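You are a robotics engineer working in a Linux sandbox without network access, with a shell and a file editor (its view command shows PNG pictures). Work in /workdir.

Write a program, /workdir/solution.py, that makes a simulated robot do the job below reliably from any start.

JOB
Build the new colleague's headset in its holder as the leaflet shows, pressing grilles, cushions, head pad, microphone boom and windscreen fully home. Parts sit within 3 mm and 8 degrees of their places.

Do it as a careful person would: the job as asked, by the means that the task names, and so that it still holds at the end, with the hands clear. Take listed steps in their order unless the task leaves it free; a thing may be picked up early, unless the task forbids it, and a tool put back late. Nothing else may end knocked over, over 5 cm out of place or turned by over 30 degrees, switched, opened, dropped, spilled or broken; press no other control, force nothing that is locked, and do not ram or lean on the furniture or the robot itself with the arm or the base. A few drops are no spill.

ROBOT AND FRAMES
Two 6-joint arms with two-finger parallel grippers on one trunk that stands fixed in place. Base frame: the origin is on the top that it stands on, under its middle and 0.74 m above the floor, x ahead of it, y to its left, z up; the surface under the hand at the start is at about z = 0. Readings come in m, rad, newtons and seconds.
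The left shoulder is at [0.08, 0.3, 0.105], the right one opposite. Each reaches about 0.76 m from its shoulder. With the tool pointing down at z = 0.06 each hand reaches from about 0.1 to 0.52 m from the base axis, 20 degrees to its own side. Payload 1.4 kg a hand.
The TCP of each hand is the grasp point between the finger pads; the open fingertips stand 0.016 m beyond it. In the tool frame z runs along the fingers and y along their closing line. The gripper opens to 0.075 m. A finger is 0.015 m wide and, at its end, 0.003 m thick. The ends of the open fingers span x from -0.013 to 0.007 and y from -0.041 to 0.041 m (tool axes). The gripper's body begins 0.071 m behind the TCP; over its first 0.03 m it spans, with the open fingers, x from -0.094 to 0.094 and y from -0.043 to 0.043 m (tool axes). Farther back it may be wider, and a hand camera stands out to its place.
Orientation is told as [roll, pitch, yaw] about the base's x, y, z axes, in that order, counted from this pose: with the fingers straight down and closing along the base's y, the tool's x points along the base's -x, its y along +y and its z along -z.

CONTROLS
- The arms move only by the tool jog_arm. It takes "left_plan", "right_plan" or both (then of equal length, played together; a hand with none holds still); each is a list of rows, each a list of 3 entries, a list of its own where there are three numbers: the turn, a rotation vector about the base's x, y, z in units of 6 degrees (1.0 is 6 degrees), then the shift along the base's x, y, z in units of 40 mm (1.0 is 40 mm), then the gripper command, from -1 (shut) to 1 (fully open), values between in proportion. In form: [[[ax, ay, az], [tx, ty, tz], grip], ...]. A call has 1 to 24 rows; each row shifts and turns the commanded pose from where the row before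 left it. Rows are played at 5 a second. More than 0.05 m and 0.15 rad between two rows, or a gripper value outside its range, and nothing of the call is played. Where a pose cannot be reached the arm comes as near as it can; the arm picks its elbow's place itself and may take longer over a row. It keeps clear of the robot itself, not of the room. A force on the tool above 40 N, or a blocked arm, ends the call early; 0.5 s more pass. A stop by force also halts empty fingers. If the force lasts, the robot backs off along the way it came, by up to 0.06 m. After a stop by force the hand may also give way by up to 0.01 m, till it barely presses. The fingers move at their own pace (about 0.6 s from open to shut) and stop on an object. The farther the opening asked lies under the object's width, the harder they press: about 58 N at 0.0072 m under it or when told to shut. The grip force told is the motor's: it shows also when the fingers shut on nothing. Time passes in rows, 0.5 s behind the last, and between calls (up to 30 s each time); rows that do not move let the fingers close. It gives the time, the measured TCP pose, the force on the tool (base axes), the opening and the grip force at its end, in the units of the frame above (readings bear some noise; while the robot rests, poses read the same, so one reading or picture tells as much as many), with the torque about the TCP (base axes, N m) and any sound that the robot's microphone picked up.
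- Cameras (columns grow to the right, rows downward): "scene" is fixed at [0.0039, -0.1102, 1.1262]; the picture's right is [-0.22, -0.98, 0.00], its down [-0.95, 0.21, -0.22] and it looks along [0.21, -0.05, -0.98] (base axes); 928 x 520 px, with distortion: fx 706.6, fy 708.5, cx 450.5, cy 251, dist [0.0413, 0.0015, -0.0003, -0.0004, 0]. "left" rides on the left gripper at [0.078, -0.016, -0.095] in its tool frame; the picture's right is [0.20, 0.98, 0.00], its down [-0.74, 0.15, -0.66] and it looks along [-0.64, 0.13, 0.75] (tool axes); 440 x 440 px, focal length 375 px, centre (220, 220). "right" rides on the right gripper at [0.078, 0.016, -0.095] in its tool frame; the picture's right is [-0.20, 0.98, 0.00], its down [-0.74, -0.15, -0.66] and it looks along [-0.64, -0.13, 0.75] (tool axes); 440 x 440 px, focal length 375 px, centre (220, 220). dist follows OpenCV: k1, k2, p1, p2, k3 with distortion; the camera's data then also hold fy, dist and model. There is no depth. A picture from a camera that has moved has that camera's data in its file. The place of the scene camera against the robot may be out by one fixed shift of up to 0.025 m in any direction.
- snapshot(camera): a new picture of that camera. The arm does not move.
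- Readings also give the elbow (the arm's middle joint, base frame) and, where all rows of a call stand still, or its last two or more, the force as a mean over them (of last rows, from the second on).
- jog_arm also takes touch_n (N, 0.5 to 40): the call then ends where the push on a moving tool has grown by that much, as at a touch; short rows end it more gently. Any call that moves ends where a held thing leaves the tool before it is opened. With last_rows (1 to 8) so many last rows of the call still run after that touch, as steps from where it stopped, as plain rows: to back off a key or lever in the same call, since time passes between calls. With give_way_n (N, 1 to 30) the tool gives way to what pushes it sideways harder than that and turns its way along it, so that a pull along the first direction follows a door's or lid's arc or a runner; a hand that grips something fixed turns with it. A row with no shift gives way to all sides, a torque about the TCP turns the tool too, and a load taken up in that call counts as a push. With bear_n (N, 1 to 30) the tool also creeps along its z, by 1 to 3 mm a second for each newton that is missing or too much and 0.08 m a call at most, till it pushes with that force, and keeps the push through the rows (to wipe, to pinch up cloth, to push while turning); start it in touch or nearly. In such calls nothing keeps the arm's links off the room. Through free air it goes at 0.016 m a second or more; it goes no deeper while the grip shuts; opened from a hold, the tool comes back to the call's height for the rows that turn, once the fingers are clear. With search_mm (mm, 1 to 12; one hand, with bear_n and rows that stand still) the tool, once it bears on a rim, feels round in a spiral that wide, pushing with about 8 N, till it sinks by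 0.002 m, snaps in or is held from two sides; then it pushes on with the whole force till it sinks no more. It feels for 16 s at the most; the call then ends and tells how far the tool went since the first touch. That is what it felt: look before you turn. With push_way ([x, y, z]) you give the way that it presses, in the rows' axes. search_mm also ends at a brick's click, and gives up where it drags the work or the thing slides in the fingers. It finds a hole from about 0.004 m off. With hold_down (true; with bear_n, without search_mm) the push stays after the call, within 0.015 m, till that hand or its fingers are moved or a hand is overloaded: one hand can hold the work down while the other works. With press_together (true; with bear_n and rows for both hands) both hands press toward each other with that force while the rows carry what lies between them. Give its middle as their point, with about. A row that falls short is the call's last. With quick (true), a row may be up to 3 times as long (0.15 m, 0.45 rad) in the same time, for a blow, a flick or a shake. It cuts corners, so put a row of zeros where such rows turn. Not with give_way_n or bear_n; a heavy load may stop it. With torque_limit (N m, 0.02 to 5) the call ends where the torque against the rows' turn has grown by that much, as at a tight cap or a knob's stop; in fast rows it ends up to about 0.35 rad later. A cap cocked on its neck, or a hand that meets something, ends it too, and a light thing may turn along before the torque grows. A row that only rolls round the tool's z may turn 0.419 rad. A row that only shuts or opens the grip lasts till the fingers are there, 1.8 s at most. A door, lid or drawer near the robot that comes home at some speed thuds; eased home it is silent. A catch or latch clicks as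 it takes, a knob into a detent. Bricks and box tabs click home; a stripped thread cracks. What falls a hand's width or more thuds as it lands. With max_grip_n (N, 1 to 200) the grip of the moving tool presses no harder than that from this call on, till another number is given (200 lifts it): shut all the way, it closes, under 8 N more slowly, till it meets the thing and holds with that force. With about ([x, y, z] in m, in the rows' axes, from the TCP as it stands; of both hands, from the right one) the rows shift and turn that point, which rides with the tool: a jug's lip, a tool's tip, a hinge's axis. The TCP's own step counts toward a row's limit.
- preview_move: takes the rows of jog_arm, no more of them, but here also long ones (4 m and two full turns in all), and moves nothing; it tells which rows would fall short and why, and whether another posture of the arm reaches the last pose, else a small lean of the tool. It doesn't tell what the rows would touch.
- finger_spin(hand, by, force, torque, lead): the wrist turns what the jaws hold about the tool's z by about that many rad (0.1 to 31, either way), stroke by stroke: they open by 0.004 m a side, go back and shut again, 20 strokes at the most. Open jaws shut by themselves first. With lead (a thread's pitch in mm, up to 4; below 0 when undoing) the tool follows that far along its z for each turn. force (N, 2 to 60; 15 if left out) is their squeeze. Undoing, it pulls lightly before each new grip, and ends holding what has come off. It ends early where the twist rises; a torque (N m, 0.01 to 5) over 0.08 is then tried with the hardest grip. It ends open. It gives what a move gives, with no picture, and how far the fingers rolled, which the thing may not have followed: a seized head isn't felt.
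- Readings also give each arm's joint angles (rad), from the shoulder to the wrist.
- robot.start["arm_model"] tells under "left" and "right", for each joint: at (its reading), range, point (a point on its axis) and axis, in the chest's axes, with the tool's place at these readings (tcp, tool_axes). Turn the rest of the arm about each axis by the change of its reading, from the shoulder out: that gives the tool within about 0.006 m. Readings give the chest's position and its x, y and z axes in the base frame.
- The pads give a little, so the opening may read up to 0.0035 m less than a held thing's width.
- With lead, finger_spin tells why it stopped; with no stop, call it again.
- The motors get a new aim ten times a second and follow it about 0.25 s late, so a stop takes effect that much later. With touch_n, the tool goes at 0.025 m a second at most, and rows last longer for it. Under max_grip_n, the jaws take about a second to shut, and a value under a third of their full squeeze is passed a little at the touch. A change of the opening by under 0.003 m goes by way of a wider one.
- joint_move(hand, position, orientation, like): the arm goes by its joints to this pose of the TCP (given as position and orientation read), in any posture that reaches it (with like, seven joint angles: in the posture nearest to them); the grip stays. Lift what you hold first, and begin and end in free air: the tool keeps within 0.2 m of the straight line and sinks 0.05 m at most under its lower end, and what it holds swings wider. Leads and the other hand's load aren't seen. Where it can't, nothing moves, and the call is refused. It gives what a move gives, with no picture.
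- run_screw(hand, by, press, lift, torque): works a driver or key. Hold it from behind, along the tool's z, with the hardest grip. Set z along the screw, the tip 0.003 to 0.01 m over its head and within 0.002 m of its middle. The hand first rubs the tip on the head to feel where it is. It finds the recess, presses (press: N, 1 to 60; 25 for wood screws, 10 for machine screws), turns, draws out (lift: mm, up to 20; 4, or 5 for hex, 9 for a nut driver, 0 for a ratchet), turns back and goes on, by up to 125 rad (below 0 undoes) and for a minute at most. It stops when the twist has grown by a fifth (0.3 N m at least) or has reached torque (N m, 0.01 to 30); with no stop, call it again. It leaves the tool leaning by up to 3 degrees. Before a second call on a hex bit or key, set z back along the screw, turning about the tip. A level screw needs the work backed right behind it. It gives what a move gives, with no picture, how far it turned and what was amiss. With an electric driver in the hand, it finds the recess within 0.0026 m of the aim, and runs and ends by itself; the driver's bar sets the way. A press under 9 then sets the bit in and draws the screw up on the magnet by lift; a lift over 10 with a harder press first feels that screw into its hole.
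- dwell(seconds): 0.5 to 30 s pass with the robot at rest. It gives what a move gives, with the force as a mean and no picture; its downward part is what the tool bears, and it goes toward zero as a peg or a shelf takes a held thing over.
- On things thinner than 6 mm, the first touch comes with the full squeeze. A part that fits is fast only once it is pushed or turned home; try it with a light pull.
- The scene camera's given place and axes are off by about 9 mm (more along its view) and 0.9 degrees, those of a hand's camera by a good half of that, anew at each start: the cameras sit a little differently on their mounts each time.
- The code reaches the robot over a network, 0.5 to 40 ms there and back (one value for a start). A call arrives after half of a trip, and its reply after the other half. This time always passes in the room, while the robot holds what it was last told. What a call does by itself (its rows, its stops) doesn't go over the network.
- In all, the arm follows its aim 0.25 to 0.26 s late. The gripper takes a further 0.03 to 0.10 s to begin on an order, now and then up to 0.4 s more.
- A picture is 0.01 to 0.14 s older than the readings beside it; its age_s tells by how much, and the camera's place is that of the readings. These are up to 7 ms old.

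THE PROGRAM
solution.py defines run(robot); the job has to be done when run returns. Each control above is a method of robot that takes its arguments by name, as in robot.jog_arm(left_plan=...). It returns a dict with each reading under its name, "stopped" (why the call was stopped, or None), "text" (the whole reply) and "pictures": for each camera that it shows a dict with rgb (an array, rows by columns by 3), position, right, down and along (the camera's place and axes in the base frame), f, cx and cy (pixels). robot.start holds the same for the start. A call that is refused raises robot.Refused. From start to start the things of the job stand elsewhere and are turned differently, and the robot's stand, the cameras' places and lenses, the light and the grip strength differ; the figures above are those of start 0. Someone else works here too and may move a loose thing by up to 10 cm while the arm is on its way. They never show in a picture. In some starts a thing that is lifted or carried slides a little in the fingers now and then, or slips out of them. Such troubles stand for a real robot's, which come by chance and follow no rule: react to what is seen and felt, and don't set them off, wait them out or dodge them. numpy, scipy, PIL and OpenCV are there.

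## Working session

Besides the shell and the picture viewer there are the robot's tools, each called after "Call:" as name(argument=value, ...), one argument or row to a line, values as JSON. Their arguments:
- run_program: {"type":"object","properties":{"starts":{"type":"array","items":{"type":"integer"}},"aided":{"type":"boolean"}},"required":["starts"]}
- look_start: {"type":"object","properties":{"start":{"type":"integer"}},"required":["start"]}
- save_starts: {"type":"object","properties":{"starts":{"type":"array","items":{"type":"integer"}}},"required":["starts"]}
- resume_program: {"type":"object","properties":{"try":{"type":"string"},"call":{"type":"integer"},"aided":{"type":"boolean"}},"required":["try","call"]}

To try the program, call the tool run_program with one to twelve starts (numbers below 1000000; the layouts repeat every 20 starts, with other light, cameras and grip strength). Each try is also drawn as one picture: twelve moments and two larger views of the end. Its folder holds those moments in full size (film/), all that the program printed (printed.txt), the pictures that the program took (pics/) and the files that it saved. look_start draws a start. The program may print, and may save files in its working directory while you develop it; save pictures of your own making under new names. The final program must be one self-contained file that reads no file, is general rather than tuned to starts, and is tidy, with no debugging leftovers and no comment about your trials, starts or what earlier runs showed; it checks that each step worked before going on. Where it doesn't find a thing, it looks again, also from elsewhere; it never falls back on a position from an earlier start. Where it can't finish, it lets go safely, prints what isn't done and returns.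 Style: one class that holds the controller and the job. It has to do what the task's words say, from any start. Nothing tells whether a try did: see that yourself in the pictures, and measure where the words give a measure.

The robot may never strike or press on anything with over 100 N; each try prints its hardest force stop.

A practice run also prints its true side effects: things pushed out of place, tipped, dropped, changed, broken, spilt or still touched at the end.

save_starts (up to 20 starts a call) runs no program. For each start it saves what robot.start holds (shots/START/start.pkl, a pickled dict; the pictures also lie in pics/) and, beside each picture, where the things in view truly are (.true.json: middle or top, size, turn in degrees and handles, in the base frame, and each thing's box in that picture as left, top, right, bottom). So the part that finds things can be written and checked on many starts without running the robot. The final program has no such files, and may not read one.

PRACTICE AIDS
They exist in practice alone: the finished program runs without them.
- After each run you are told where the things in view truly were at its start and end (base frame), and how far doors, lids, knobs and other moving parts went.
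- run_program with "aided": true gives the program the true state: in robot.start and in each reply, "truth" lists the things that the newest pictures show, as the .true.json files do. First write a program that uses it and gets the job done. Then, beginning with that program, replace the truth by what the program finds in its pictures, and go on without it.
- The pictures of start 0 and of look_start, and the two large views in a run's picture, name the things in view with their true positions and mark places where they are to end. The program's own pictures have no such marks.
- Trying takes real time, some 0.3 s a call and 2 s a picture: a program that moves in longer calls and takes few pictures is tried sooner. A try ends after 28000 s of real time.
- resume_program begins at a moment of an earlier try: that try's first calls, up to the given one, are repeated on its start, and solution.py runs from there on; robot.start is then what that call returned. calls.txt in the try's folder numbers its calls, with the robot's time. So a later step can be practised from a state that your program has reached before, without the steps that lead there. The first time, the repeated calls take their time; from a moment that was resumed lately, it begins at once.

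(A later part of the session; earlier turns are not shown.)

```bash
cd /workdir && cat src/6_handling.py
```

```text
    # ------------------------------------------------------------ finding parts

    def glance(self, point, span):
        """Surveys the table around a point with the hand that sees it best."""
        choices = [(arm, *self.outlooks(arm, point, span)) for arm in self.arms]
        for arm, poses, cost in sorted(choices, key=lambda choice: choice[2].min() + 0.5 * (not choice[0].calibrated)):
            self.prepare(arm)
            arm.grip = OPEN
            view = self.look_from(arm, poses, cost)
            if view is not None:
                self.survey(view, arm)
                return

    def prepare(self, arm):
        if not arm.calibrated and not self.calibrate(arm):
            raise RuntimeError(f"the {arm.name} hand's camera doesn't find the holder")

    def find(self, kind):
        """The loose parts of a kind. Follows the hints and searches the table by turns."""
        followed = []
        for turn_number in range(70):
            known = [p for p in self.loose if p.kind is kind and all(distance(p.pose, T) > 0.03 for T in self.shunned)]
            if any(p.sure for p in known):
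                return [p for p in known if p.sure]
            if known and turn_number % 3 < 2:
                hint = max(known, key=lambda p: p.score * 0.3 ** sum(distance(p.pose, T) < 0.04 for T in followed))
                followed.append(hint.pose)
                self.glance(hint.pose[:3, 3], 0.2)
                if kind.name in self.dropped and not any(p.sure for p in self.nearby(kind, hint.pose, 0.04)):
                    self.rummage(kind, hint.pose, 0.1)
                self.strike_off([p for p in self.nearby(kind, hint.pose, 0.03) if not p.sure])
            else:
                self.search()
        raise RuntimeError(f"no {kind.name} was found within reach")

    def nearby(self, kind, T, reach):
        return [p for p in self.loose if p.kind is kind and np.hypot(*(p.pose - T)[:2, 3]) < reach]

    def strike_off(self, parts):
        self.loose = [p for p in self.loose if not any(p is part for part in parts)]

    def search(self):
        """Looks where a part most likely lies unseen, and then at the whole table anew."""
        bare = cv2.erode(self.bare.reshape(TABLE_GRID).astype(np.uint8), np.ones((5, 5), np.uint8))
        table = cv2.fillConvexPoly(np.zeros(TABLE_GRID), cv2.convexHull(cv2.findNonZero(bare)), 1).ravel()
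        x, y, _ = carry(inverse(self.holder()), TABLE).T
        likely = (table > 0) & (TABLE[:, 0] > -0.05) & ((x < 0.19) | (abs(y) > 0.2))
        free = (abs(self.radii(TABLE).min(0) - 0.415) < 0.36) & (gaps(self.solids(), TABLE + 0.01 * UP) > 0.005)
        odds = self.odds * np.where(likely, 1, 0.01) * free
        point = TABLE[(cv2.blur(odds.reshape(TABLE_GRID), (31, 31)).ravel() * odds ** 0.25).argmax()]
        self.odds[np.linalg.norm(TABLE - point, axis=1) < 0.05] *= 0.3
        self.glance(point, 0.27)
        self.survey(self.overview())

    def miss(self, kind, point):
        """Notes that a part lies somewhere around this point."""
        self.odds += 10 * np.exp(-np.square((TABLE - point)[:, :2] / 0.09).sum(1))
        self.loose.append(Record(kind=kind, pose=flat(*point[:2], 0, kind.rest), score=1.0, sure=False))

    def look_around(self, point, span):
        """Views of a point from three sides, with the fingers well above what may lie there."""
        arm, views = self.arms[abs(self.radii(point) - 0.3).argmin()], []
        self.prepare(arm)
        arm.grip = OPEN
        radial = np.arctan2(*(point[:2] - arm.model.point[0, :2])[::-1])
        for roll in (0, -75, 75):
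            yaws = radial + np.radians([-20, 0, 20]) + roll * DEG
            view = self.look_from(arm, *self.outlooks(arm, point, span, yaws, point[2] + 0.06))
            if view is None:
                continue
            if len(outline(view, self.assembly(), inverse(view.camera) @ self.holder()).points) > 250:
                self.see_holder(arm, view)
            self.survey(view, arm)
            view.hidden |= self.arms_in(view, arm)
            views.append(view)
        return views

    def locate(self, kind, point, reach, views, guesses):
        """The separate poses within reach of a point at which these views show a part lying anyhow; the best first."""
        masked, solids, pitch = [], self.solids(frame=False), np.clip(kind.size[0] / 8, 0.003, 0.005)
        for view in views:
            T, known = inverse(view.camera) @ self.holder(), np.zeros_like(view.hidden)
            edges = pixels(view, carry(T, outline(view, PLATE_SHAPE + self.assembly(), T).points))
            known[tuple(np.int32(np.round(edges)).T[::-1])] = True
            view.edges = edge_map(view, grown(known, 2))
            masked.append(Record(**{**vars(view), "hidden": view.hidden | grown(known, 2)}))
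        cells = box(*[np.arange(-reach, reach, pitch)] * 2, np.arange(0.005, 0.095, pitch)) + point * (1, 1, 0)
        borne = np.minimum(gaps(self.solids(), cells), cells[:, 2]) < kind.size[0] / 2 + 0.003
        cells = coloured_cells(views, kind, cells[borne & (gaps(solids, cells) > 0.002)])
        fits, found = [], []
        for T in [T @ kind.core for T in guesses] + (rough_poses(views, kind, cells)[:8] if len(cells) else []):
            free = [self.blank_before(view, kind, T @ inverse(kind.core)) for view in masked]
            fits += [fit_in_views(free, kind, T @ flip @ inverse(kind.core)) for flip in attitudes(kind)[1]]
        for part in sorted(fits, key=lambda part: -part.score):
            separate = all(distance(part.pose, other.pose) > kind.size[0] for other in found)
            if separate and gaps(solids, (part.pose @ kind.core)[:3, 3]) > 0:
                found.append(part)
        return found

    def rummage(self, kind, T, reach):
        """Looks from several sides for parts that lie anyhow around T, and lists them anew. What seemed to lie flat
        there stays listed if these views tell nothing better."""
        point = (T @ kind.core)[:3, 3]
        views = self.look_around(point, 0.17 + 0.6 * reach)
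        listed = self.nearby(kind, T, reach)
        self.strike_off(listed)
        found = [p for p in self.locate(kind, point, reach, views, [p.pose for p in listed][:4]) if p.score > 14]
        for part in found:
            self.strike_off(self.nearby(kind, part.pose, 0.03))
            if lies_flat(kind, part.pose):
                part.pose = flat(*part.pose[:2, 3], heading(part.pose), kind.rest)
        found = found or [p for p in listed if p.sure and lies_flat(kind, p.pose)]
        self.loose += found
        return found

    # ------------------------------------------------------------ planning

    def radii(self, points):
        """How far points lie from each arm's foot."""
        return np.array([np.linalg.norm(points[..., :2] - arm.model.point[0, :2], axis=-1) for arm in self.arms])

    def reach(self, arm, kind, T, opening, solids, back=0.04 * UP, grips=None, lean=np.pi / 2):
        """By grip and spin: the cost of having the fingers at a part that stands at T, a step back, and drawn out."""
        tools = T @ kind.spins @ (kind.grips if grips is None else grips)[:, None]
        upright, cramped = -tools[..., 2, 2], self.solve(arm, shifted(tools, 0.03 * upward(tools)))[1] < 0.03
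        cost = self.rate(arm, tools, opening, solids, 0.002) + self.rate(arm, shifted(tools, back), opening, solids)
        cost += 0.5 * cramped + 0.05 * self.effort(arm, tools)
        return cost + np.where(upright > np.cos(lean), 4 - 4 * upright, np.inf)

    def reach_seat(self, arm, step, grips=None):
        """By grip and spin: the cost of bringing a part to its seat. The camera should be able to see its nose."""
        H, grips = self.holder(), step.kind.grips if grips is None else grips
        back = -H[:3, :3] @ step.way * (step.stroke + 0.015)
        radius = np.linalg.norm(arm.model.point[0] - (H @ step.seat)[:3, 3])
        blind = grips[:, :3, 0] @ step.kind.nose < 0
        solids = self.solids(frame=False)
        cost = self.reach(arm, step.kind, H @ step.seat, step.kind.ajar, solids, back, grips, step.lean)
        return cost + 2 * radius + 10 * max(radius - 0.5, 0) + 2 * blind[:, None]

    def takes(self, kind, T, solids):
        """By arm and grip: the cost of taking a part that stands at T."""
        return np.array([self.reach(arm, kind, T, kind.wide, solids, kind.hover).min(1) for arm in self.arms])

    def cheapest(self, cost, part, place=None):
        arm, grip = np.unravel_index(cost.argmin(), cost.shape)
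        return Record(cost=cost.min(), arm=self.arms[arm], grip=part.kind.grips[grip], part=part, place=place)

    def plan(self, part, onward):
        """The cheapest way to take a part: for its seat at once, or to set it down in a handier place first.
        onward: by arm and grip, the cost of bringing it to its seat."""
        solids = self.solids(part)
        take = self.takes(part.kind, part.pose, solids)
        plans = [self.cheapest(take + onward, part)]
        if plans[0].cost > onward.min() + 1 and np.isfinite(take).any():
            for T in self.free_places(part.kind, self.arms[onward.min(1).argmin()], solids):
                there = self.takes(part.kind, T, solids)
                plans.append(self.cheapest(take + there + (there + onward).min() + 0.3, part, T))
        return min(plans, key=lambda plan: plan.cost)

    def free_places(self, kind, arm, solids):
        """Poses on the bare table for a part, the handiest for this arm first."""
        size = int((kind.size[0] / 2 + 0.02) / CELL) * 2 + 1
        bare = cv2.blur(self.bare.reshape(TABLE_GRID).astype(float), (size, size))[::6, ::6].ravel()
        cells = TABLE.reshape(*TABLE_GRID, 3)[::6, ::6].reshape(-1, 3)
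        room, radii = gaps(solids, cells) - kind.size[0] / 2, self.radii(cells)
        cost = (abs(radii[int(arm.side > 0)] - 0.3) + abs(np.minimum(radii[int(arm.side < 0)], 0.5) - 0.3)
                + 3 * np.maximum(0.06 - room, 0) + 0.5 * (1 - bare))
        order = [i for i in cost.argsort() if bare[i] > 0.8 and room[i] > 0.02][:12]
        yaws = np.radians([0] if kind.round else ANY_TURN[::3])
        return flat(*cells[order, :2].T[..., None], yaws, kind.rest).reshape(-1, 4, 4)

    def rakes(self, part, angle):
        """Poses of the shut hand that draw a part in this direction, and their cost: with the fingertips
        on the table behind it, or hooked over its top edge."""
        x, _, z = carry(flat(0, 0, heading(part.pose) - angle, part.kind.rest), part.kind.hull).T
        slopes = np.tan(np.maximum(RAKE_TILTS, 0))
        behind = np.c_[x.min() - 0.008 - slopes * (z.max() - 0.004), 0 * slopes, 0.004 + 0 * slopes]
        hooked = 0 * behind + (x[z > z.max() - 0.003].min() - 0.005, 0, max(z.max() - 0.007, 0.004))
        swings = np.radians([0, 35, -35])[:, None, None]
        hands = spun(2, swings) @ spun(1, RAKE_TILTS) @ spun(2, np.radians([[90], [-90]])) @ DOWN @ pose(-TIPS)
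        tools = flat(*part.pose[:2, 3], angle) @ pose(np.array([behind, hooked])[:, None, None]) @ hands
        return tools, np.reshape([0, 0.4], (2, 1, 1, 1)) + abs(swings) + 1 + tools[..., 2, 2]

    def plan_drag(self, part):
        """The cheapest way to slide a part over the table to where there is more room and an easier reach."""
        kind, solids, plans = part.kind, self.solids(part), []
        turns = spun(2, np.radians([0] if kind.round else [0, 40, -40]))
        for angle in np.radians(np.arange(0, 360, 15)):
            ways = np.outer(np.linspace(0, 0.16, 17), spun(2, angle)[:3, 0])
            path = part.pose[:3, 3] + ways
            room = gaps(solids, path + 0.004 * UP) - kind.size[0] / 2
            blocked = np.maximum.accumulate(room < min(room[0] - 0.002, 0.008))
            cost = 8 * np.maximum(abs(self.radii(path).min(0) - 0.31) - 0.1, 0) + 25 * np.maximum(0.05 - room, 0)
            tools, strain = self.rakes(part, angle)
            for arm in self.arms:
                start = strain + sum(self.rate(arm, shifted(tools, z * UP), 0, solids) for z in (0, 0.03)) / 3
                for end in [end for end in (3, 6, 9, 12, 16) if not blocked[end] and np.isfinite(start).any()]:
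                    best = start.argsort(None)[:20]
                    hands = tools.reshape(-1, 4, 4)[best]
                    onward = sum(self.rate(arm, shifted(hands, k * ways[end]), 0, solids) for k in (0.5, 1)) / 3
                    total = start.flat[best] + onward
                    plans.append(Record(cost=total.min() + cost[end] + 0.02 * end + self.random.uniform(0, 0.15),
                                        arm=arm, tool=hands[total.argmin()], way=ways[end]))
        plans = sorted(plans, key=lambda plan: plan.cost)[:30]
        for plan in plans:
            ends = shifted(part.pose @ turns, plan.way)
            plan.cost += 2 * np.mean([np.isinf(self.takes(kind, T, solids)).all() for T in ends])
        return min(plans, key=lambda plan: plan.cost, default=Record(cost=np.inf))

    def plan_salvage(self, part):
        """The cheapest way to take a part that lies anyhow. The fingers may graze the headset's frame."""
        solids, plans = self.solids(part, frame=False), []
        for width, grips, strain in grips_anyhow(part.kind, part.pose):
            tools = part.pose @ grips
            for arm, radius in zip(self.arms, self.radii(part.pose[:3, 3])):
                for play in (0.014, 0.007):
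                    opening = min(width + play, OPEN)
                    balls = np.vstack(hand_balls(arm.side, opening))
                    room = gaps(FRAME_SOLIDS, carry(inverse(self.holder()) @ tools, balls[:, :3])) - balls[:, 3]
                    cost = (strain + np.maximum(1 - room.min(1) / 0.002, 0) ** 2 - 60 * play + 3 * max(radius - 0.4, 0)
                            + self.rate(arm, tools, opening, solids) + self.random.uniform(0, 0.2)
                            + self.rate(arm, shifted(tools, part.kind.hover), opening, solids))
                    grip = grips[cost.argmin()]
                    plans.append(Record(cost=cost.min(), arm=arm, grip=grip, width=width, opening=opening))
        return min(plans, key=lambda plan: plan.cost, default=Record(cost=np.inf))

    def tipped_places(self, arm):
        """Poses on the bare table that the held part can take with the hand aslant, the most upright first.
        Where it stays tipped, a hand should be able to take it again aslant the other way."""
        kind, solids, opening = arm.held, self.solids(), self.release_width(arm)
        yaws, tilts = spun(2, np.radians(ANY_TURN[::3]))[:, None], np.radians(np.arange(-70, 71, 5))
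        parts = yaws @ spun(1, tilts) @ DOWN @ self.part()
        lowest = carry(parts, kind.hull)[..., 2:].min(-2)
        parts = shifted(parts, -(parts @ kind.middle)[..., :3, 3] * (1, 1, 0) - lowest * UP)
        spots = np.unique(self.free_places(kind, arm, solids)[:, :3, 3] * (1, 1, 0), axis=0)
        parts = shifted(parts, spots[:, None, None])
        regrips = shifted(yaws @ spun(1, np.radians([40, -40])) @ DOWN, spots[:, None, None] + 0.03 * UP)
        onward = np.minimum(*[np.minimum(self.rate(hand, regrips, opening, solids), 3) for hand in self.arms])
        cost = self.rate(arm, shifted(parts @ inverse(self.part()), 0.002 * UP), opening, solids, 0.002)
        cost += 3 * slant(kind, parts) + 15 * np.maximum(0.1 - gaps(solids, parts[..., :3, 3]), 0)
        cost += (slant(kind, parts) > 0.4) * onward[..., 1 * (tilts > 0)]
        return parts.reshape(-1, 4, 4)[cost.argsort(None)[:10]]

    # ------------------------------------------------------------ handling parts

    def see_part(self, arm, kind):
        """Corrects the estimate by the part that lies before the fingers."""
        view = self.blank_before(self.look(arm), kind, self.part())
        least = 0.3 if lies_flat(kind, self.part()) else 0.22
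        return self.learn(view, kind.shape, lambda x: inverse(self.camera(arm, x)) @ self.part(x), PART,
                          spread((0.002, 0.002, 0.001), 0.05), least)

    def see_held(self, arm, view):
        """Corrects the estimate by the part in the fingers, and blanks it out of the view."""
        def seen_as(x):
            return inverse(self.eye(arm, x)) @ self.part(x)

        self.loosen(PART, spread((0.0002, 0.00005, 0.0002), (0.003, 0.01, 0.005)))
        shape, free = arm.held.shape, self.blank_before(view, arm.held, self.tool(arm) @ self.part())
        covered = len(outline(free, shape, seen_as(self.x)).points) < 15
        seen = covered or self.learn(free, shape, seen_as, PART, spread((0.003, 0.0003, 0.003), (0.03, 0.12, 0.03)))
        view.hidden = view.hidden | grown(paint(view, shape, seen_as(self.x)), 3)
        return seen

    def hover(self, arm, T, opening):
        """Goes to T with the fingers open this wide. False if the hand doesn't get there."""
        arm.grip = opening
        if not self.travel(arm, T):
            arm.barred.append(self.solve(arm, T)[0])
            return False
        if abs(self.width(arm) - opening) > 0.002:
            self.set_grip(arm, opening)
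        return True

    def still_there(self, arm, part):
        """Looks whether a part still lies where it was seen, if only half in view. If so, it is the part at hand."""
        kind, view = part.kind, self.look(arm)
        self.strike_off(self.nearby(kind, part.pose, 0.015))
        self.survey(view, arm)
        near = [p for p in self.nearby(kind, part.pose, 0.04) if p.sure]
        if not near:
            found = fit_part(self.blank_known(view, arm), kind, part.pose)
            near = [Record(kind=kind, pose=laid_flat(view, found.pose, kind.rest), score=found.score, sure=True)]
            if min(found.support, found.shown, likeness(view, kind, near[0].pose)) < 0.3:
                arm.barred.append(self.joints(arm))
                self.miss(kind, part.pose[:3, 3])
                return False
            self.loose += near
        self.part_anchor = near[0].pose
        self.forget(PART, spread((0.005, 0.005, 0.0002), (0.002, 0.002, 0.1)))
        return distance(near[0].pose, part.pose) < 0.015

    def drag(self, part):
        """Slides a part that can't be taken where it lies."""
        kind, plan = part.kind, self.plan_drag(part)
        if not np.isfinite(plan.cost):
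            self.shunned.append(part.pose)
            return
        arm, over = plan.arm, (kind.size[2] + 0.012 - carry(plan.tool, [TIPS])[0, 2]) * UP
        self.prepare(arm)
        middle = (part.pose[:3, 3] - carry(plan.tool, [TIPS])[0]) * (0.5, 0.5, 0)
        if (self.hover(arm, shifted(plan.tool, middle + over + 0.015 * UP), 0) and self.still_there(arm, part)
                and self.see_part(arm, kind)):
            start = shifted(plan.tool, (self.part() - part.pose)[:3, 3])
            self.steer(arm, shifted(start, over))
            for share in np.linspace(0, 1, 2 + int(np.linalg.norm(plan.way) / 0.02)):
                self.press(arm, shifted(start, share * plan.way), TIPS, -0.5 * UP)
            self.relax(arm)
            self.steer(arm, shifted(start, plan.way + over + 0.02 * UP))
            self.strike_off(self.nearby(kind, self.part(), 0.02))
            self.miss(kind, self.part()[:3, 3] + plan.way)

    def pick(self, arm, part, grip):
        """Takes a loose part with this grip. False if it isn't where it was seen, or wasn't caught."""
        kind = part.kind
        self.prepare(arm)
        cost = self.reach(arm, kind, part.pose, kind.wide, self.solids(part), kind.hover, grip[None])
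        above = shifted(part.pose @ kind.spins[cost.argmin()] @ grip, kind.hover)
        if not (self.hover(arm, above, kind.wide) and self.still_there(arm, part)):
            return False
        turns = np.linalg.norm(step_between(self.part() @ kind.spins @ grip, self.tool(arm))[:, 3:], axis=1)
        if turns.min() > 0.25 or not self.grasp(arm, kind, kind.spins[turns.argmin()] @ grip, kind.caught):
            return False
        self.lift(arm)
        return self.see_held(arm, self.look(arm))

    def salvage(self, part):
        """Takes a part that lies askew or on the holder, and sets it on the table as upright as the hand can."""
        kind, plan = part.kind, self.plan_salvage(part)
        if not np.isfinite(plan.cost):
            self.shunned.append(part.pose)
            return
        arm = plan.arm
        self.prepare(arm)
        if not self.hover(arm, shifted(part.pose @ plan.grip, kind.hover), plan.opening):
            return
        self.part_anchor = part.pose
        self.forget(PART, spread(0.003, 0.05))
        if self.see_part(arm, kind) and self.grasp(arm, kind, plan.grip, (0.6 * plan.width, plan.width + 0.003)):
            if self.back_off(arm, UP):
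                self.lift(arm)
                self.see_held(arm, self.look(arm))
                self.put_down(arm, self.tipped_places(arm))
                return
            self.let_go(arm, plan.opening)
        self.strike_off(self.nearby(kind, self.part(), 0.02))
        self.miss(kind, part.pose[:3, 3])

    def grasp(self, arm, kind, grip, caught):
        """Comes down on the part at hand, guided by the camera, and shuts the fingers. Goes back up if that fails.
        caught: between which widths the fingers hold the part."""
        way, opening = upward(self.part() @ grip), arm.grip
        there = all(self.steer(arm, shifted(self.part() @ grip, height * way)) and self.see_part(arm, kind)
                    for height in (kind.size[2] + 0.01, 0.003))
        if there and lies_flat(kind, self.part()):
            there = self.feel_table(arm)
        there = there and self.steer(arm, self.part() @ grip)
        for tolerance in (0.0012, 0.0015, 0.0018, 0.0022, 0.003) if there else ():
            self.see_part(arm, kind)
            if self.trim(arm, self.part() @ grip, PADS, -UP, tolerance, 0.7 * tolerance):
                break
        if not there or distance(self.tool(arm), self.part() @ grip) > 0.004:
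            arm.barred.append(self.solve(arm, self.part() @ grip)[0])
            self.lift(arm)
            return False
        slip, arm.caught = step_between(inverse(grip), inverse(self.tool(arm)) @ self.part()), caught
        self.set_grip(arm, 0, max_grip_n=30)
        self.strike_off(self.nearby(kind, self.part(), 0.02))
        if not self.holds(arm):
            self.miss(kind, self.part()[:3, 3])
            self.let_go(arm, opening)
            return False
        arm.held, self.part_anchor = kind, nudge(inverse(grip), slip * (1, 0, 1, kind.round, 1, kind.round))
        self.forget(PART, spread((0.001, 0.0005, 0.0006), (0.015, 0.03, 0.03)))
        return True

    def release_width(self, arm):
        return min(self.width(arm) + 0.023, OPEN)

    def let_go(self, arm, opening):
        arm.held = None
        self.set_grip(arm, opening)
        self.lift(arm)

    def put_down(self, arm, places):
        """Sets the held part down on the table, at the first of these places that it gets to."""
        kind, opening = arm.held, self.release_width(arm)
        for T in places:
            grips = inverse(self.part())[None]
            cost = self.reach(arm, kind, shifted(T, 0.005 * UP), opening, self.solids(), grips=grips)[0]
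            T = T @ kind.spins[cost.argmin()]
            if np.isfinite(cost.min()) and self.travel(arm, shifted(T @ inverse(self.part()), 0.035 * UP)):
                self.see_held(arm, self.look(arm))
                self.steer(arm, shifted(T @ inverse(self.part()), 0.004 * UP))
                self.press(arm, T @ inverse(self.part()), self.part()[:3, 3], -2 * UP)
                self.relax(arm)
                place = flat(*(self.tool(arm) @ self.part())[:2, 3], heading(T), kind.rest)
                self.loose.append(Record(kind=kind, pose=place, score=1.0, sure=lies_flat(kind, T)))
                self.let_go(arm, opening)
                return
        raise RuntimeError(f"the {kind.name} can't be set down")

    def empty_hands(self):
        for arm in self.arms:
            if arm.held is not None:
                self.put_down(arm, [*self.free_places(arm.held, arm, self.solids()), *self.tipped_places(arm)])

    def follow_drop(self, arm):
        """Draws a hand up from where its part left it, and looks for the part below and in the headset, if near."""
        kind, arm.held, below = arm.held, None, flat(*(self.tool(arm) @ self.part())[:2, 3], 0, 0.03)
        self.lift(arm)
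        self.dropped[kind.name] = below
        if not self.rummage(kind, below, 0.13):
            self.miss(kind, below[:3, 3])
            if distance(below, self.holder()) < 0.25:
                self.rummage(kind, self.holder() @ pose((0.04, 0, 0.03)), 0.13)

    def fetch(self, step, noise):
        """Does the next thing that it takes to get a step's part into a hand. Gives the arm once that is done."""
        kind, parts = step.kind, self.find(step.kind)
        if kind.name in self.dropped:
            parts = self.rummage(kind, min(parts, key=lambda p: lies_flat(kind, p.pose)).pose, 0.035)[:1]
            if not parts:
                return None
            if not lies_flat(kind, parts[0].pose):
                self.salvage(parts[0])
                return None
        onward = np.array([self.reach_seat(arm, step).min(1) for arm in self.arms])
        onward += self.random.uniform(0, noise, onward.shape)
        plan = min((self.plan(part, onward) for part in parts), key=lambda plan: plan.cost)
        if not np.isfinite(plan.cost):
            self.drag(plan.part)
        elif self.pick(plan.arm, plan.part, plan.grip):
            if plan.place is None:
                return plan.arm
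            self.put_down(plan.arm, [plan.place, *self.free_places(kind, plan.arm, self.solids())])
        return None
```

```bash
cd /workdir && cat src/7_building.py src/9_run.py
```

```text
    # ------------------------------------------------------------ building

    def see_work(self, arm):
        """Looks at the held part and at the headset in one picture."""
        view = self.look(arm)
        return self.see_held(arm, view) and self.see_holder(arm, view)

    def aim_at(self, step, seat, back):
        """The tool's pose with the held part this far before its seat."""
        return self.holder() @ shifted(seat, -step.way * back) @ inverse(self.part())

    def nose(self, step):
        """The held part's leading end in the tool's frame."""
        return carry(self.part(), [step.kind.nose])[0]

    def off_seat(self, arm, step):
        """How far the held part's nose still has to go, and how far it lies beside its way."""
        off = carry(step.seat - inverse(self.holder()) @ self.tool(arm) @ self.part(), [step.kind.nose])[0]
        return off @ step.way, np.linalg.norm(np.cross(off, step.way))

    def unlatched(self):
        """How many of the mounted parts' catches are open, by the sounds heard."""
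        return sum(s.snaps for s in self.mounted) - self.snaps + self.pops

    def line_up(self, arm, step, seat):
        """Brings the held part's nose just before its seat's mouth."""
        way = self.holder()[:3, :3] @ step.way
        self.steer(arm, self.aim_at(step, seat, step.stroke + 0.003))
        for tolerance in np.geomspace(0.0007, 0.0018, 9):
            if not self.see_work(arm):
                return False
            if self.trim(arm, self.aim_at(step, seat, step.stroke + 0.002), self.nose(step), way, tolerance, 0.002):
                return True
        return self.see_work(arm) and self.off_seat(arm, step)[1] < 0.0025

    def push_home(self, arm, step, seat):
        """Pushes the held part in, harder each time it sticks, till it snaps or, if it only rests there, is down."""
        way, snaps, stuck, blind = self.holder()[:3, :3] @ step.way, self.snaps, 0, 0
        short = self.off_seat(arm, step)[0]
        for _ in range(len(step.forces) + 6):
            force, nose, before = step.forces[stuck], step.kind.nose, short
            rock = step.wobble * (stuck > 2) * np.array([0, np.cos(2.4 * stuck), np.sin(2.4 * stuck)])
            rocked = seat @ pose(nose, turn(rock)) @ pose(-nose)
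            aim = self.aim_at(step, rocked, max(short - 0.008, min(short, 0) - 0.002))
            self.press(arm, aim, self.nose(step), way * force)
            if self.snaps > snaps:
                return True
            self.loosen(HOLDER, spread((0.0003, 0.0003, 0), (0, 0, 0.003)))
            blind = 0 if self.see_work(arm) else blind + 1
            short, aside = self.off_seat(arm, step)
            if aside > 0.004 and not step.wobble or force > 8 and short > step.stroke - 0.0015 or blind > 4:
                return False
            if short < 0.0013 and (not step.snaps or force > 8 and not step.wobble):
                return True
            stuck += before - short < 0.003
            if stuck == len(step.forces):
                break
        return not step.wobble and short < 0.0017

    def back_off(self, arm, way):
        """Draws the hand a little out of the headset. If the headset comes along, the hand returns: False."""
        start, before = self.tool(arm), self.camera(arm, self.x)
        self.shift(arm, 0.007 * way)
        view = self.look(arm)
        if arm.held is not None:
            self.see_held(arm, view)
        stayed, came = (free_fit(view, self.assembly(), T @ self.holder(), spread(0.0007, 0.003), 2).support
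                        for T in (pose(), view.camera @ inverse(before)))
        free = came < max(stayed + 0.1, 0.4)
        if not free:
            self.steer(arm, start)
        return free

    def draw_out(self, arm, step, seat):
        """Takes the held part back to before its seat. False if it is stuck there."""
        short, aside = self.off_seat(arm, step)
        outside = short > step.stroke or step.kind.lying and aside > 0.005
        free = outside or self.back_off(arm, -self.holder()[:3, :3] @ step.way)
        if free:
            self.steer(arm, self.aim_at(step, seat, step.stroke + 0.012), 0.005)
        return free

    def release(self, arm):
        """Opens the fingers in the headset, less wide where they wedge in it, and draws them out."""
        kind, arm.held, way = arm.held, None, upward(self.tool(arm))
        self.set_grip(arm, kind.ajar)
        for attempt in range(3):
            if attempt or self.width(arm) < kind.ajar - 0.0009:
                self.set_grip(arm, (kind.width + self.width(arm)) / 2)
            if self.back_off(arm, way):
                break
        self.shift(arm, 0.033 * way)
        self.loosen(HOLDER, spread((0.0005, 0.0005, 0), (0, 0, 0.005)))

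    def mount(self, arm, step):
        """Puts the held part into its seat and lets go. False if it didn't get there."""
        kind = step.kind
        cost = self.reach_seat(arm, step, inverse(self.part())[None])[0]
        seat = step.seat @ kind.spins[cost.argmin()]
        if not (np.isfinite(cost.min()) and self.travel(arm, self.aim_at(step, seat, step.stroke + 0.018))):
            return False
        for _ in range(4):
            seen = self.see_work(arm)
            slid = np.linalg.norm(carry(kind.spins @ inverse(self.part()), [PADS]) - kind.pinch, axis=2).min()
            if slid > step.leeway:
                break
            home = seen and self.line_up(arm, step, seat) and self.push_home(arm, step, seat)
            self.relax(arm)
            if not home and self.draw_out(arm, step, seat):
                continue
            snapped, grip = step.snaps and self.unlatched() < 0, inverse(self.part())
            self.release(arm)
            if self.sits(arm, step, seat) or snapped:
                return True
            if not self.grasp(arm, kind, grip, kind.caught):
                self.miss(kind, (self.holder() @ seat)[:3, 3])
                break
            if not self.draw_out(arm, step, seat):
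                self.release(arm)
                return True
        return False

    def sits(self, arm, step, seat):
        """Looks whether the part that was let go lies in line with its seat. As it lies, it is the part at hand."""
        view = self.look(arm)
        self.mounted.append(step)
        self.see_holder(arm, view)
        self.mounted.pop()
        T = self.holder() @ seat
        view, doubt = self.blank_before(view, step.kind, T), spread((0.002, 0.002, 0.001), (0.03, 0.03, 0.1))
        fits = [free_fit(view, step.kind.shape, start, doubt, 4) for start in shifted(T, AROUND)]
        found = max(fits, key=lambda f: f.support)
        self.part_anchor = pose(laid_flat(view, found.pose, T[2, 3])[:3, 3], T[:3, :3])
        self.forget(PART, doubt)
        aside = np.cross((inverse(self.holder()) @ self.part() - seat)[:3, 3], step.way)
        return found.support > 0.3 and np.linalg.norm(aside) < 0.0025

    def poke(self, step):
        """Presses a mounted part on with the fingertips till a catch snaps."""
        H, solids, snaps = self.holder(), self.solids(frame=False), self.snaps
        way, leans = H[:3, :3] @ step.way, np.radians([0, 12, -12, 24, -24])
        hands = spun(2, heading(H) + np.radians([[90], [-90]])) @ spun(1, leans) @ DOWN @ pose(-TIPS)
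        tools = shifted(hands.reshape(-1, 4, 4), carry(H @ step.seat, [step.poke[:3]])[0])
        cost = np.array([self.rate(arm, shifted(tools, -0.012 * way), step.poke[3], solids) + 4 * tools[:, 2, 2]
                         + 2 * np.linalg.norm(arm.model.point[0] - H[:3, 3]) for arm in self.arms])
        which, best = np.unravel_index(cost.argmin(), cost.shape)
        arm, tool = self.arms[which], inverse(H) @ tools[best]
        self.prepare(arm)
        arm.grip = step.poke[3]
        if np.isfinite(cost.min()) and self.travel(arm, shifted(self.holder() @ tool, 0.02 * (UP - way))):
            self.see_holder(arm, self.look(arm))
            self.steer(arm, shifted(self.holder() @ tool, -0.006 * way))
            for force in sorted(set(step.forces))[1:]:
                if self.snaps == snaps:
                    self.press(arm, self.holder() @ tool, TIPS, way * force)
            self.relax(arm)
            self.steer(arm, shifted(self.holder() @ tool, -0.006 * way))
            self.lift(arm)

    def fasten(self):
        """Presses the mounted parts home again, the latest first, as long as a catch is open."""
        for step in [s for s in self.mounted[::-1] if s.snaps] * 2:
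            if self.unlatched() > 0:
                self.poke(step)
        if self.unlatched() > 0:
            names = ", ".join(s.kind.name for s in self.mounted if s.snaps)
            print("One of these parts was pressed home but not heard to snap in:", names)
        self.snaps += self.unlatched()

    def inspect(self, arm):
        """Makes sure that the headset still lies in its holder."""
        self.loosen(HOLDER, spread((0.002, 0.002, 0), (0, 0, 0.02)))
        for span in (0.2, 0.27, 0.16):
            view = self.look_from(arm, *self.outlooks(arm, carry(self.holder(), [(0.03, 0, 0.04)])[0], span))
            if view is not None and self.see_holder(arm, view):
                return
        raise RuntimeError("the headset isn't seen in its holder")

    def carry_out(self, step):
        """Gets a step's part into its seat, in as many goes as that takes."""
        for attempt in range(50):
            try:
                self.empty_hands()
                self.fasten()
                arm = self.fetch(step, 0.02 * attempt)
                if arm is not None:
                    if self.mount(arm, step):
                        self.mounted.append(step)
                        return
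                    self.empty_hands()
                    self.inspect(arm)
            except InterruptedError as drop:
                self.follow_drop(*drop.args)
        raise RuntimeError(f"the {step.kind.name} doesn't get into its place")

    def build(self):
        """Does the job. Whatever stops it, what the hands hold is set down and the arms are drawn back."""
        try:
            self.get_bearings()
            for step in STEPS:
                self.carry_out(step)
            self.fasten()
        except Exception as trouble:
            print(f"Stopped: {trouble}. Not mounted:", ", ".join(s.kind.name for s in STEPS[len(self.mounted):]))
        try:
            self.empty_hands()
            for arm in self.arms:
                self.park(arm)
        except Exception as trouble:
            print(f"The hands aren't clear: {trouble}")


def run(robot):
    HeadsetBuilder(robot).build()
```

```bash
cd /workdir && cat src/4_control.py
```

```text
# ---------------------------------------------------------------- the controller and the job

OPEN = 0.075
FRICTION = np.array([5, 10, 9, 6, 6, 7]) * 1e-3  # rad by which each joint trails its aim
STIFFNESS = np.array([80, 80, 80, 10, 10, 10])  # N m per rad
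JOINT_SETS = np.arange(1, 64)[:, None] >> np.arange(6) & 1
PARKED = np.array([-1.0, -0.45, 1.9, 1.25, np.pi / 2, 0])
LOOKOUTS = np.array([PARKED, [-1.6, -0.2, 1.6, 1.25, np.pi / 2, -1.9], [0.2, -0.4, 1.5, 1.5, 1.75, -1.9]])

# Where along the holder a hand looks to calibrate itself, from how far, how far rolled (degrees) and how wide open.
CALIBRATION_VIEWS = ((0.05, 0.27, 0, OPEN), (0.03, 0.2, -70, 0.02), (0.03, 0.2, 70, 0.045), (0.01, 0.15, 0, OPEN))

# The estimate holds for each arm its joints' offsets, their sag per metre of lever, their wander from posture to
# posture, their backlash since the last move and a nudge of its camera; then nudges of the holder and the part at hand.
OFFSET, SAG, WANDER, BACKLASH, MOUNT = np.arange(30).reshape(5, 6)
HOLDER, PART = 60 + np.arange(12).reshape(2, 6)
ARM_DOUBT = np.r_[[25] * 6, [0, 20, 20, 50, 50, 50], [2.5] * 6, [2.5, 1, 1, 1.3, 1.5, 1.5], [5] * 3, [10] * 3] * 1e-3

CELL = 0.004
TABLE_GRID = (260, 420)
TABLE = box(*[(np.arange(count) - first) * CELL for count, first in zip(TABLE_GRID, (40, 210))], (0,))


def row(step, opening):
    """A row of a plan, in the robot's units."""
    return [list(step[3:] / (6 * DEG)), list(step[:3] / 0.04), 2 * opening / OPEN - 1]


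class HeadsetBuilder:
    """Finds the holder and the parts, calibrates the arms by what their cameras see, and builds the headset."""

    def __init__(self, robot):
        self.robot, self.reading = robot, robot.start
        self.arms = [self.new_arm("left", -1, 0), self.new_arm("right", 1, 30)]
        self.x = np.zeros(72)
        self.P = np.diag(np.r_[ARM_DOUBT, ARM_DOUBT, np.zeros(12)] ** 2)
        self.holder_anchor = self.part_anchor = self.leaflet = self.scene_eye = None
        self.loose, self.mounted, self.shunned, self.dropped = [], [], [], {}
        self.snaps = self.pops = 0
        self.bare, self.odds = np.zeros(len(TABLE), bool), np.ones(len(TABLE))
        self.random = np.random.default_rng(0)

    def new_arm(self, name, side, first):
        eye = Rotation.from_matrix([[-0.2018 * side, -0.7395, -0.6422], [0.9794, -0.1524 * side, -0.1323 * side],
                                    [0, -0.6557, 0.755]]).as_matrix()
        arm = Record(name=name, side=side, first=first, eye=pose((0.078, 0.016 * side, -0.095), eye), grip=OPEN,
                     model=arm_model(self.reading["arm_model"][name], self.reading["chest position"]),
                     held=None, caught=None, calibrated=False, lag=0.7 * FRICTION, barred=[])
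        arm.aim, arm.parked = self.joints(arm), arm_balls(arm.model, side, PARKED)
        return arm

    # ------------------------------------------------------------ where things are

    def joints(self, arm):
        return np.array(self.reading[arm.name + "_joint angles"])[JOINTS]

    def width(self, arm):
        return self.reading[arm.name + "_gripper_width"]

    def holds(self, arm):
        return arm.caught[0] < self.width(arm) < arm.caught[1]

    def other(self, arm):
        return self.arms[arm is self.arms[0]]

    def bend(self, arm, q, x):
        """By how much the joints truly stand beyond their readings."""
        own = x[..., arm.first:]
        lever = forward(arm.model, q).jacobian[..., 2, :]
        return own[..., OFFSET] + own[..., WANDER] + own[..., BACKLASH] + own[..., SAG] * lever

    def tool(self, arm, x=None):
        q = self.joints(arm)
        read = pose(self.reading[arm.name + "_position"],
                    Rotation.from_euler("xyz", self.reading[arm.name + "_orientation"]).as_matrix()) @ DOWN
        bent = q + self.bend(arm, q, self.x if x is None else x)
        return nudge(read, step_between(forward(arm.model, q).tool, forward(arm.model, bent).tool))

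    def eye(self, arm, x):
        return nudge(arm.eye, x[..., arm.first + MOUNT])

    def camera(self, arm, x):
        return self.tool(arm, x) @ self.eye(arm, x)

    def holder(self, x=None):
        return nudge(self.holder_anchor, (self.x if x is None else x)[..., HOLDER])

    def part(self, x=None):
        """The pose of the part at hand: in the tool's frame while it is held, else in the base frame."""
        return nudge(self.part_anchor, (self.x if x is None else x)[..., PART])

    def solve(self, arm, T):
        """The joint readings that truly put the tool at T, and their room to the limits."""
        q, room = backward(arm.model, T, self.x[arm.first + OFFSET])
        return q + self.x[arm.first + OFFSET] - self.bend(arm, q, self.x), room

    def forget(self, states, doubt):
        self.x[states], self.P[states], self.P[:, states] = 0, 0, 0
        self.P[np.ix_(states, states)] = doubt

    def loosen(self, states, doubt):
        self.P[np.ix_(states, states)] += doubt

    def expect(self, pose_of, blur):
        """A pose that follows from the estimate, how it changes with it, and its covariance with blur added."""
        poses = pose_of(self.x + 1e-5 * np.eye(len(self.x) + 1, len(self.x), -1))
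        slope = step_between(poses[0], poses[1:]).T / 1e-5
        return Record(pose=poses[0], slope=slope, doubt=slope @ self.P @ slope.T + blur)

    def learn(self, view, shape, seen_as, states, slack, least=0.25, starts=None):
        """Fits a shape that should stand at seen_as(x) in the camera's frame, and corrects the estimate by it.
        Where it fits poorly, it is sought farther around, as if these states had changed (by the covariance slack)."""
        blur = edge_doubt(view, shape, seen_as(self.x))
        expected, tight = self.expect(seen_as, blur), self.P.copy()
        found = best_fit(view, shape, expected.pose, expected.doubt, [expected.pose], 4)
        if found.support < 0.52 or starts is not None:
            self.loosen(states, slack)
            wide = self.expect(seen_as, blur)
            starts = shifted(wide.pose, AROUND) if starts is None else starts
            other = best_fit(view, shape, wide.pose, wide.doubt, starts, 7)
            needed = max(found.support + 0.03 + 7 / (other.count + 8), least + 0.05)
            if other.support > needed and other.count > 0.6 * found.count:
                expected, found = wide, other
            else:
                self.P = tight
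        if found.support < least:
            return False
        before = self.x.copy()
        for _ in range(2):
            gain = self.P @ expected.slope.T @ np.linalg.inv(expected.doubt)
            self.x = before + gain @ (step_between(expected.pose, found.pose) + expected.slope @ (self.x - before))
            doubt, expected = expected.doubt, self.expect(seen_as, blur)
        self.P -= gain @ (doubt - np.linalg.inv(np.linalg.inv(doubt) + found.information)) @ gain.T
        return True

    # ------------------------------------------------------------ keeping clear

    def solids(self, without=None, frame=True, parts=True):
        """What the arms must not meet. The headset's frame and the loose parts, or one of them, may be left out."""
        found = TRUNK + [solid(flat(*arm.model.point[0, :2]), FOOT_PLATE * MM) for arm in self.arms]
        found += [part_solid(p.kind, p.pose) for p in self.loose if parts and p is not without and p.sure]
        if self.holder_anchor is not None:
            H = self.holder()
            found.append(solid(H @ pose((0.0668, 0, 0)), (0.205, 0.2, 0.06)))
            found += [solid(H @ pose((0.066, y, 0)), (0.03, 0.05, 0.016)) for y in (-0.1, 0.1)]
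            found += [part_solid(s.kind, H @ s.seat) for s in self.mounted]
            if frame:
                found += [solid(H @ pose((0.063, 0, 0.041)), (0.185, 0.166, 0.022), 0.03),
                          solid(H @ pose((-0.036, CUP * MM, 0.037)), (0.022, 0.015, 0.014))]
            foot, width = (flat(0.2, 0), 0.7) if self.leaflet is None else (self.leaflet, 0.44)
            found.append(solid(H @ foot @ LEAFLET_FACE @ pose((0.08, 0, 0.14)), (0.17, width, 0.34)))
        return found

    def clearance(self, arm, q, opening, solids, floor, load=None):
        """For rows of joint readings, with the other arm parked: the least room (m) around the arm, its fingers
        and their load, and the height of the fingers and the load over the floor."""
        state = forward(arm.model, q + self.bend(arm, q, self.x))
        fingers, body = hand_balls(arm.side, opening)
        fingers = fingers if load is None else np.r_[fingers, load]
        hand = np.r_[fingers, body]
        centres, (links, link_radii) = carry(state.tool, hand[:, :3]), link_balls(state.points)
        own = np.linalg.norm(centres[:, :, None] - links[:, None, :6], axis=-1) - hand[:, 3:] - link_radii[:6]
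        centres, radii = np.concatenate([centres, links[:, 5:]], 1), np.r_[hand[:, 3], link_radii[5:]]
        heights = centres[..., 2] - radii
        radii[len(fingers):] += 0.008
        others, other_radii = self.other(arm).parked
        apart = np.linalg.norm(centres[:, len(fingers):, None] - others, axis=-1)
        apart -= radii[len(fingers):, None] + other_radii
        room = np.min([(gaps(solids, centres) - radii).min(1), own.min((1, 2)) - 0.008, apart.min((1, 2)) - 0.02,
                       gaps(TRUNK, links[:, 7:9]).min(1) - 0.08, heights[:, len(fingers):].min(1) - 0.007], 0)
        return room, heights[:, :len(fingers)].min(1) - floor

    def load(self, arm):
        if arm.held is not None:
            balls = part_balls(arm.held)
            return np.c_[carry(self.part(), balls[:, :3]), balls[:, 3]]

    def rate(self, arm, T, opening, solids, floor=0.001, load=None):
        """The cost of tool poses: low where joints and hand have room, infinite where they can't be taken."""
        q, play = self.solve(arm, T.reshape(-1, 4, 4))
        cost, ok = np.full(len(q), np.inf), play > 0.04
        if ok.any():
            room, height = self.clearance(arm, q[ok], opening, solids, floor, load)
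            crowded = np.clip(1 - room / 0.012, 0, 1) ** 2 + 0.5 * np.clip(1 - play[ok] / 0.2, 0, 1) ** 2
            cost[ok] = np.where((room > 0.001) & (height > 0), crowded, np.inf)
        failed = sum(np.exp(-np.square((q - posture) / 0.2).sum(1)) for posture in arm.barred)
        return (cost + np.where(failed < 1.3, failed, np.inf)).reshape(T.shape[:-2])

    def effort(self, arm, T):
        return np.linalg.norm((self.solve(arm, T)[0] - self.joints(arm)) * (1, 1, 1, 0.6, 0.6, 0.4), axis=-1)

    def route(self, arm, goal):
        """Joint postures that lead to a goal with room all the way, or None."""
        ends = np.array([self.joints(arm), goal])
        tools = forward(arm.model, ends).tool
        lifted, play = backward(arm.model, np.vstack([shifted(tools, z * UP) for z in (0.02, 0.045, 0.08, 0.13)]))
        share = self.random.uniform(-0.1, 1.1, (30, 1))
        vias = np.tile(PARKED, (30, 1)) + self.random.normal(0, 0.25, (30, 6))
        vias[:, [0, 5]] = (ends[0] * (1 - share) + ends[1] * share)[:, [0, 5]]
        nodes = np.vstack([ends, lifted[play > 0.02], np.clip(vias, *(arm.model.limits + (0.05, -0.05)).T)])
        lengths = np.linalg.norm((nodes[:, None] - nodes) * (1, 1, 1, 0.6, 0.6, 0.4), axis=-1) + 0.02
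        solids, load, opening = self.solids(), self.load(arm), max(self.width(arm), arm.grip)

        def margin(q):
            return np.minimum(*self.clearance(arm, q, opening, solids, 0.02, load))

        def blocked(a, b):
            q = np.linspace(nodes[a], nodes[b], 2 + int(lengths[a, b] / 0.03))
            allowed = at_ends - 0.002 + 0.2 * distance(forward(arm.model, q).tool[:, None], tools)
            return (margin(q) < np.minimum(allowed.min(1), 0.012)).any()

        at_ends, refusals = margin(ends), 0
        while refusals < 4:
            total, toward = dijkstra(lengths, indices=1, return_predecessors=True)
            if not np.isfinite(total[0]):
                break
            path = [0]
            while path[-1] != 1:
                path.append(toward[path[-1]])
            legs = list(zip(path, path[1:]))
            cut = [leg for leg in legs if blocked(*leg)]
            if not cut:
                cut, refusals = [legs[i] for i in self.refused_leg(arm, nodes[path])], refusals + 1
            if not cut:
                return nodes[path]
            for a, b in cut:
                lengths[a, b] = lengths[b, a] = np.inf

    def refused_leg(self, arm, postures):
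        """Asks the robot whether it can go through these postures. Lists the first leg that it can't, if any."""
        count = max(24 // (len(postures) - 1), 1)
        q = np.vstack([np.linspace(a, b, count + 1)[1:] for a, b in zip(postures, postures[1:])])[:24]
        tools = forward(arm.model, np.vstack([arm.aim, q])).tool
        rows = [row(s, arm.grip) for s in step_between(tools[:-1], tools[1:])]
        reply = self.robot.preview_move(**{arm.name + "_plan": rows})
        return [(int(number) - 1) // count for number in re.findall(r"fall short: row (\d+)", reply["text"])]

    # ------------------------------------------------------------ moving

    def listen(self, reply):
        """Counts the catches that snap in and those that pop out again."""
        self.snaps += reply.get("heard", "").count("snap")
        self.pops += reply.get("heard", "").count("pop")

    def play(self, arm, aims, touching=False, **options):
        """Leads the aims of an arm's joints through these values, a row each. False if it was stopped.
        Raises InterruptedError if the held part leaves the fingers."""
        path = forward(arm.model, np.vstack([arm.aim, aims])).tool
        rows, before, whole = [], self.joints(arm), True
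        for s in step_between(path[:-1], path[1:]):
            count = 1 + int(max(np.linalg.norm(s[:3]) / 0.045, np.linalg.norm(s[3:]) / 0.14))
            rows += [row(s / count, arm.grip)] * count
        while rows and whole:
            self.reading = self.robot.jog_arm(**{arm.name + "_plan": rows[:24]}, **options)
            whole = not self.reading["stopped"] and not any("out of reach" in key for key in self.reading)
            self.listen(self.reading)
            rows = rows[24:]
        q = self.joints(arm)
        if not whole and not self.reading["stopped"]:
            arm.barred.append(aims[-1])
        arm.aim = np.array(aims[-1]) if whole else q
        free = np.linalg.norm(self.reading[arm.name + "_ft_force"]) < 4 or (abs(arm.aim - q) < 4 * FRICTION).all()
        if free and not touching:
            arm.aim = q + np.clip(arm.aim - q, -1.5 * FRICTION, 1.5 * FRICTION)
        kept, wander = np.exp(-np.linalg.norm(q - before) / 1.5), arm.first + WANDER
        self.x[wander] *= kept
        self.P[wander] *= kept
        self.P[:, wander] *= kept
        self.P[wander, wander] += (1 - kept ** 2) * ARM_DOUBT[WANDER] ** 2
        self.forget(arm.first + BACKLASH, np.diag(ARM_DOUBT[BACKLASH] ** 2))
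        if arm.held is not None and (not self.holds(arm) or "left the tool" in str(self.reading["stopped"])):
            raise InterruptedError(arm)
        return whole

    def follow(self, arm, postures, speed=1.0):
        """Moves smoothly through joint postures."""
        q = np.vstack([np.linspace(a, b, 30) for a, b in zip(postures, postures[1:])])
        tools = forward(arm.model, q).tool
        steps = step_between(tools[:-1], tools[1:])
        needs = [np.linalg.norm(steps[:, :3], axis=1) / 0.028, np.linalg.norm(steps[:, 3:], axis=1) / 0.09,
                 abs(np.diff(q, axis=0)).max(1) / 0.1]
        rows = np.r_[0, np.cumsum(np.max(needs, 0))] / speed
        t = np.linspace(0, 1, 3 + int(rows[-1]))[1:]
        aims = np.stack([np.interp(rows[-1] * t * t * (3 - 2 * t), rows, angles) for angles in q.T], -1)
        aims += FRICTION * np.clip((postures[-1] - postures[-2]) / 0.01, -1, 1)
        return self.play(arm, np.r_[aims, aims[-1:]])

    def move(self, arm, goal):
        """Takes an arm to a posture by a clear way. False if there is none."""
        if self.clearance(arm, self.joints(arm)[None], self.width(arm), self.solids(), 0)[0][0] < -0.002:
            self.lift(arm)
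        postures = self.route(arm, goal)
        if postures is None and self.tool(arm)[2, 3] < 0.1 and self.lift(arm):
            postures = self.route(arm, goal)
        return postures is not None and self.follow(arm, postures, 1.0 if arm.held is None else 0.7)

    def travel(self, arm, T):
        """Takes the tool to T, with the other arm out of the way. False if it doesn't get there."""
        self.park(self.other(arm))
        goal, play = self.solve(arm, T)
        return play > 0 and self.move(arm, goal)

    def park(self, arm):
        if not any(abs(self.joints(arm) - PARKED).max() < 0.1 or self.move(arm, PARKED) for _ in range(4)):
            raise RuntimeError(f"the {arm.name} arm finds no clear way back")

    def shift(self, arm, way):
        """A short, straight move that is taken up again where the robot breaks it off."""
        T = shifted(self.tool(arm), way)
        return any(self.steer(arm, T) for _ in range(3))

    def lift(self, arm):
        return self.shift(arm, 0.04 * (upward(self.tool(arm)) if arm.held is None else UP))

    def missing(self, arm, T):
        """The joint steps that bring the tool from where it is to T."""
        return self.solve(arm, T)[0] - self.solve(arm, self.tool(arm))[0]

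    def steer(self, arm, T, pace=0.012):
        """A short, straight move to T, pace metres a row, that makes up for the joints' friction."""
        q, need = self.joints(arm), self.missing(arm, T)
        way = np.sign(need) * (abs(need) > 0.002)
        end = np.where(way == 0, arm.aim, way * np.maximum(way * (q + need) + FRICTION, way * (arm.aim + 0.7 * need)))
        count = 1 + int(max(distance(self.tool(arm), T) / pace, abs(need).max() / 0.07))
        return self.play(arm, end - np.r_[np.linspace(1, 0, count + 1)[1:], 0][:, None] * need * abs(way))

    def trim(self, arm, T, point, way, across, along):
        """Moves those joints that best bring a point of the tool to where it is at T. A joint that sticks can't
        make small steps, so it backs away and comes anew. True if the point lies within the tolerances already."""
        q, now = self.joints(arm), self.tool(arm)
        J = forward(arm.model, q).jacobian
        J[:3] += np.cross(J[3:], now[:3, :3] @ point, axis=0)
        scale = np.diag([1 / across] * 3 + [1 / (0.018 + 10 * across)] * 3)
        scale[:3, :3] += np.outer(way, way) * (1 / along - 1 / across)
        error = scale @ step_between(now @ pose(point), T @ pose(point))
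        if np.linalg.norm(error) < 1:
            return True
        A = scale @ J * JOINT_SETS[:, None]
        steps = np.linalg.solve(A.mT @ A + 400 * np.eye(6), A.mT @ error[:, None])
        best = (((error[:, None] - A @ steps) ** 2).sum((1, 2)) + ((0.002 * A) ** 2).sum((1, 2))).argmin()
        moved, side = JOINT_SETS[best], np.where(way @ J[:3] < -0.03, -1, 1)
        end = np.where(moved, q + steps[best, :, 0] + side * arm.lag, arm.aim)
        back = end - moved * side * (2 * FRICTION + 0.008)
        if self.play(arm, [back, back, back, end, end], touching=True):
            arm.lag += 0.4 * moved * (np.clip(side * (end - self.joints(arm)), 0, 1.5 * FRICTION) - arm.lag)
        return False

    def set_grip(self, arm, opening, **options):
        arm.grip = float(np.clip(opening, 0, OPEN))
        self.play(arm, [arm.aim] * 3, touching=True, **options)

    def press(self, arm, T, point, force):
        """Moves toward T and lets a point of the tool push with this force against what holds it back."""
        q, need, lever = self.joints(arm), self.missing(arm, T), self.tool(arm)[:3, :3] @ point
        need = need + forward(arm.model, q).jacobian.T @ np.r_[force, np.cross(lever, force)] / STIFFNESS
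        end = np.where(abs(need) > 0.003, q + need + np.sign(need) * FRICTION, arm.aim)
        rows = 3 + int(abs(end - arm.aim).max() / 0.02)
        return self.play(arm, np.r_[np.linspace(arm.aim, end, rows)[1:], [end]], touching=True)

    def relax(self, arm):
        """Takes the push off the tool."""
        self.play(arm, np.linspace(arm.aim, self.joints(arm), 4)[1:], touching=True)

    def feel_table(self, arm):
        """Lets the open fingertips touch the table and corrects the estimate. False if they meet something else."""
        corners = TIPS + box((-0.006, 0.006), (self.width(arm) / 2 + 0.001) * np.array([-1, 1]), (0,))
        tip = corners[carry(self.tool(arm), corners)[:, 2].argmin()]
        self.press(arm, shifted(self.tool(arm), -(carry(self.tool(arm), [tip])[0, 2] + 0.003) * UP), tip, -1.5 * UP)
        expected = self.expect(lambda x: self.tool(arm, x) @ pose(tip), spread(0.0004, 0))
        height, slope, doubt = expected.pose[2, 3] + 0.0005, expected.slope[2], expected.doubt[2, 2]
        if height < 0.006:
            gain = self.P @ slope / doubt
            self.x -= gain * height
            self.P -= np.outer(gain, gain) * doubt
        self.relax(arm)
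        return height < 0.006
```

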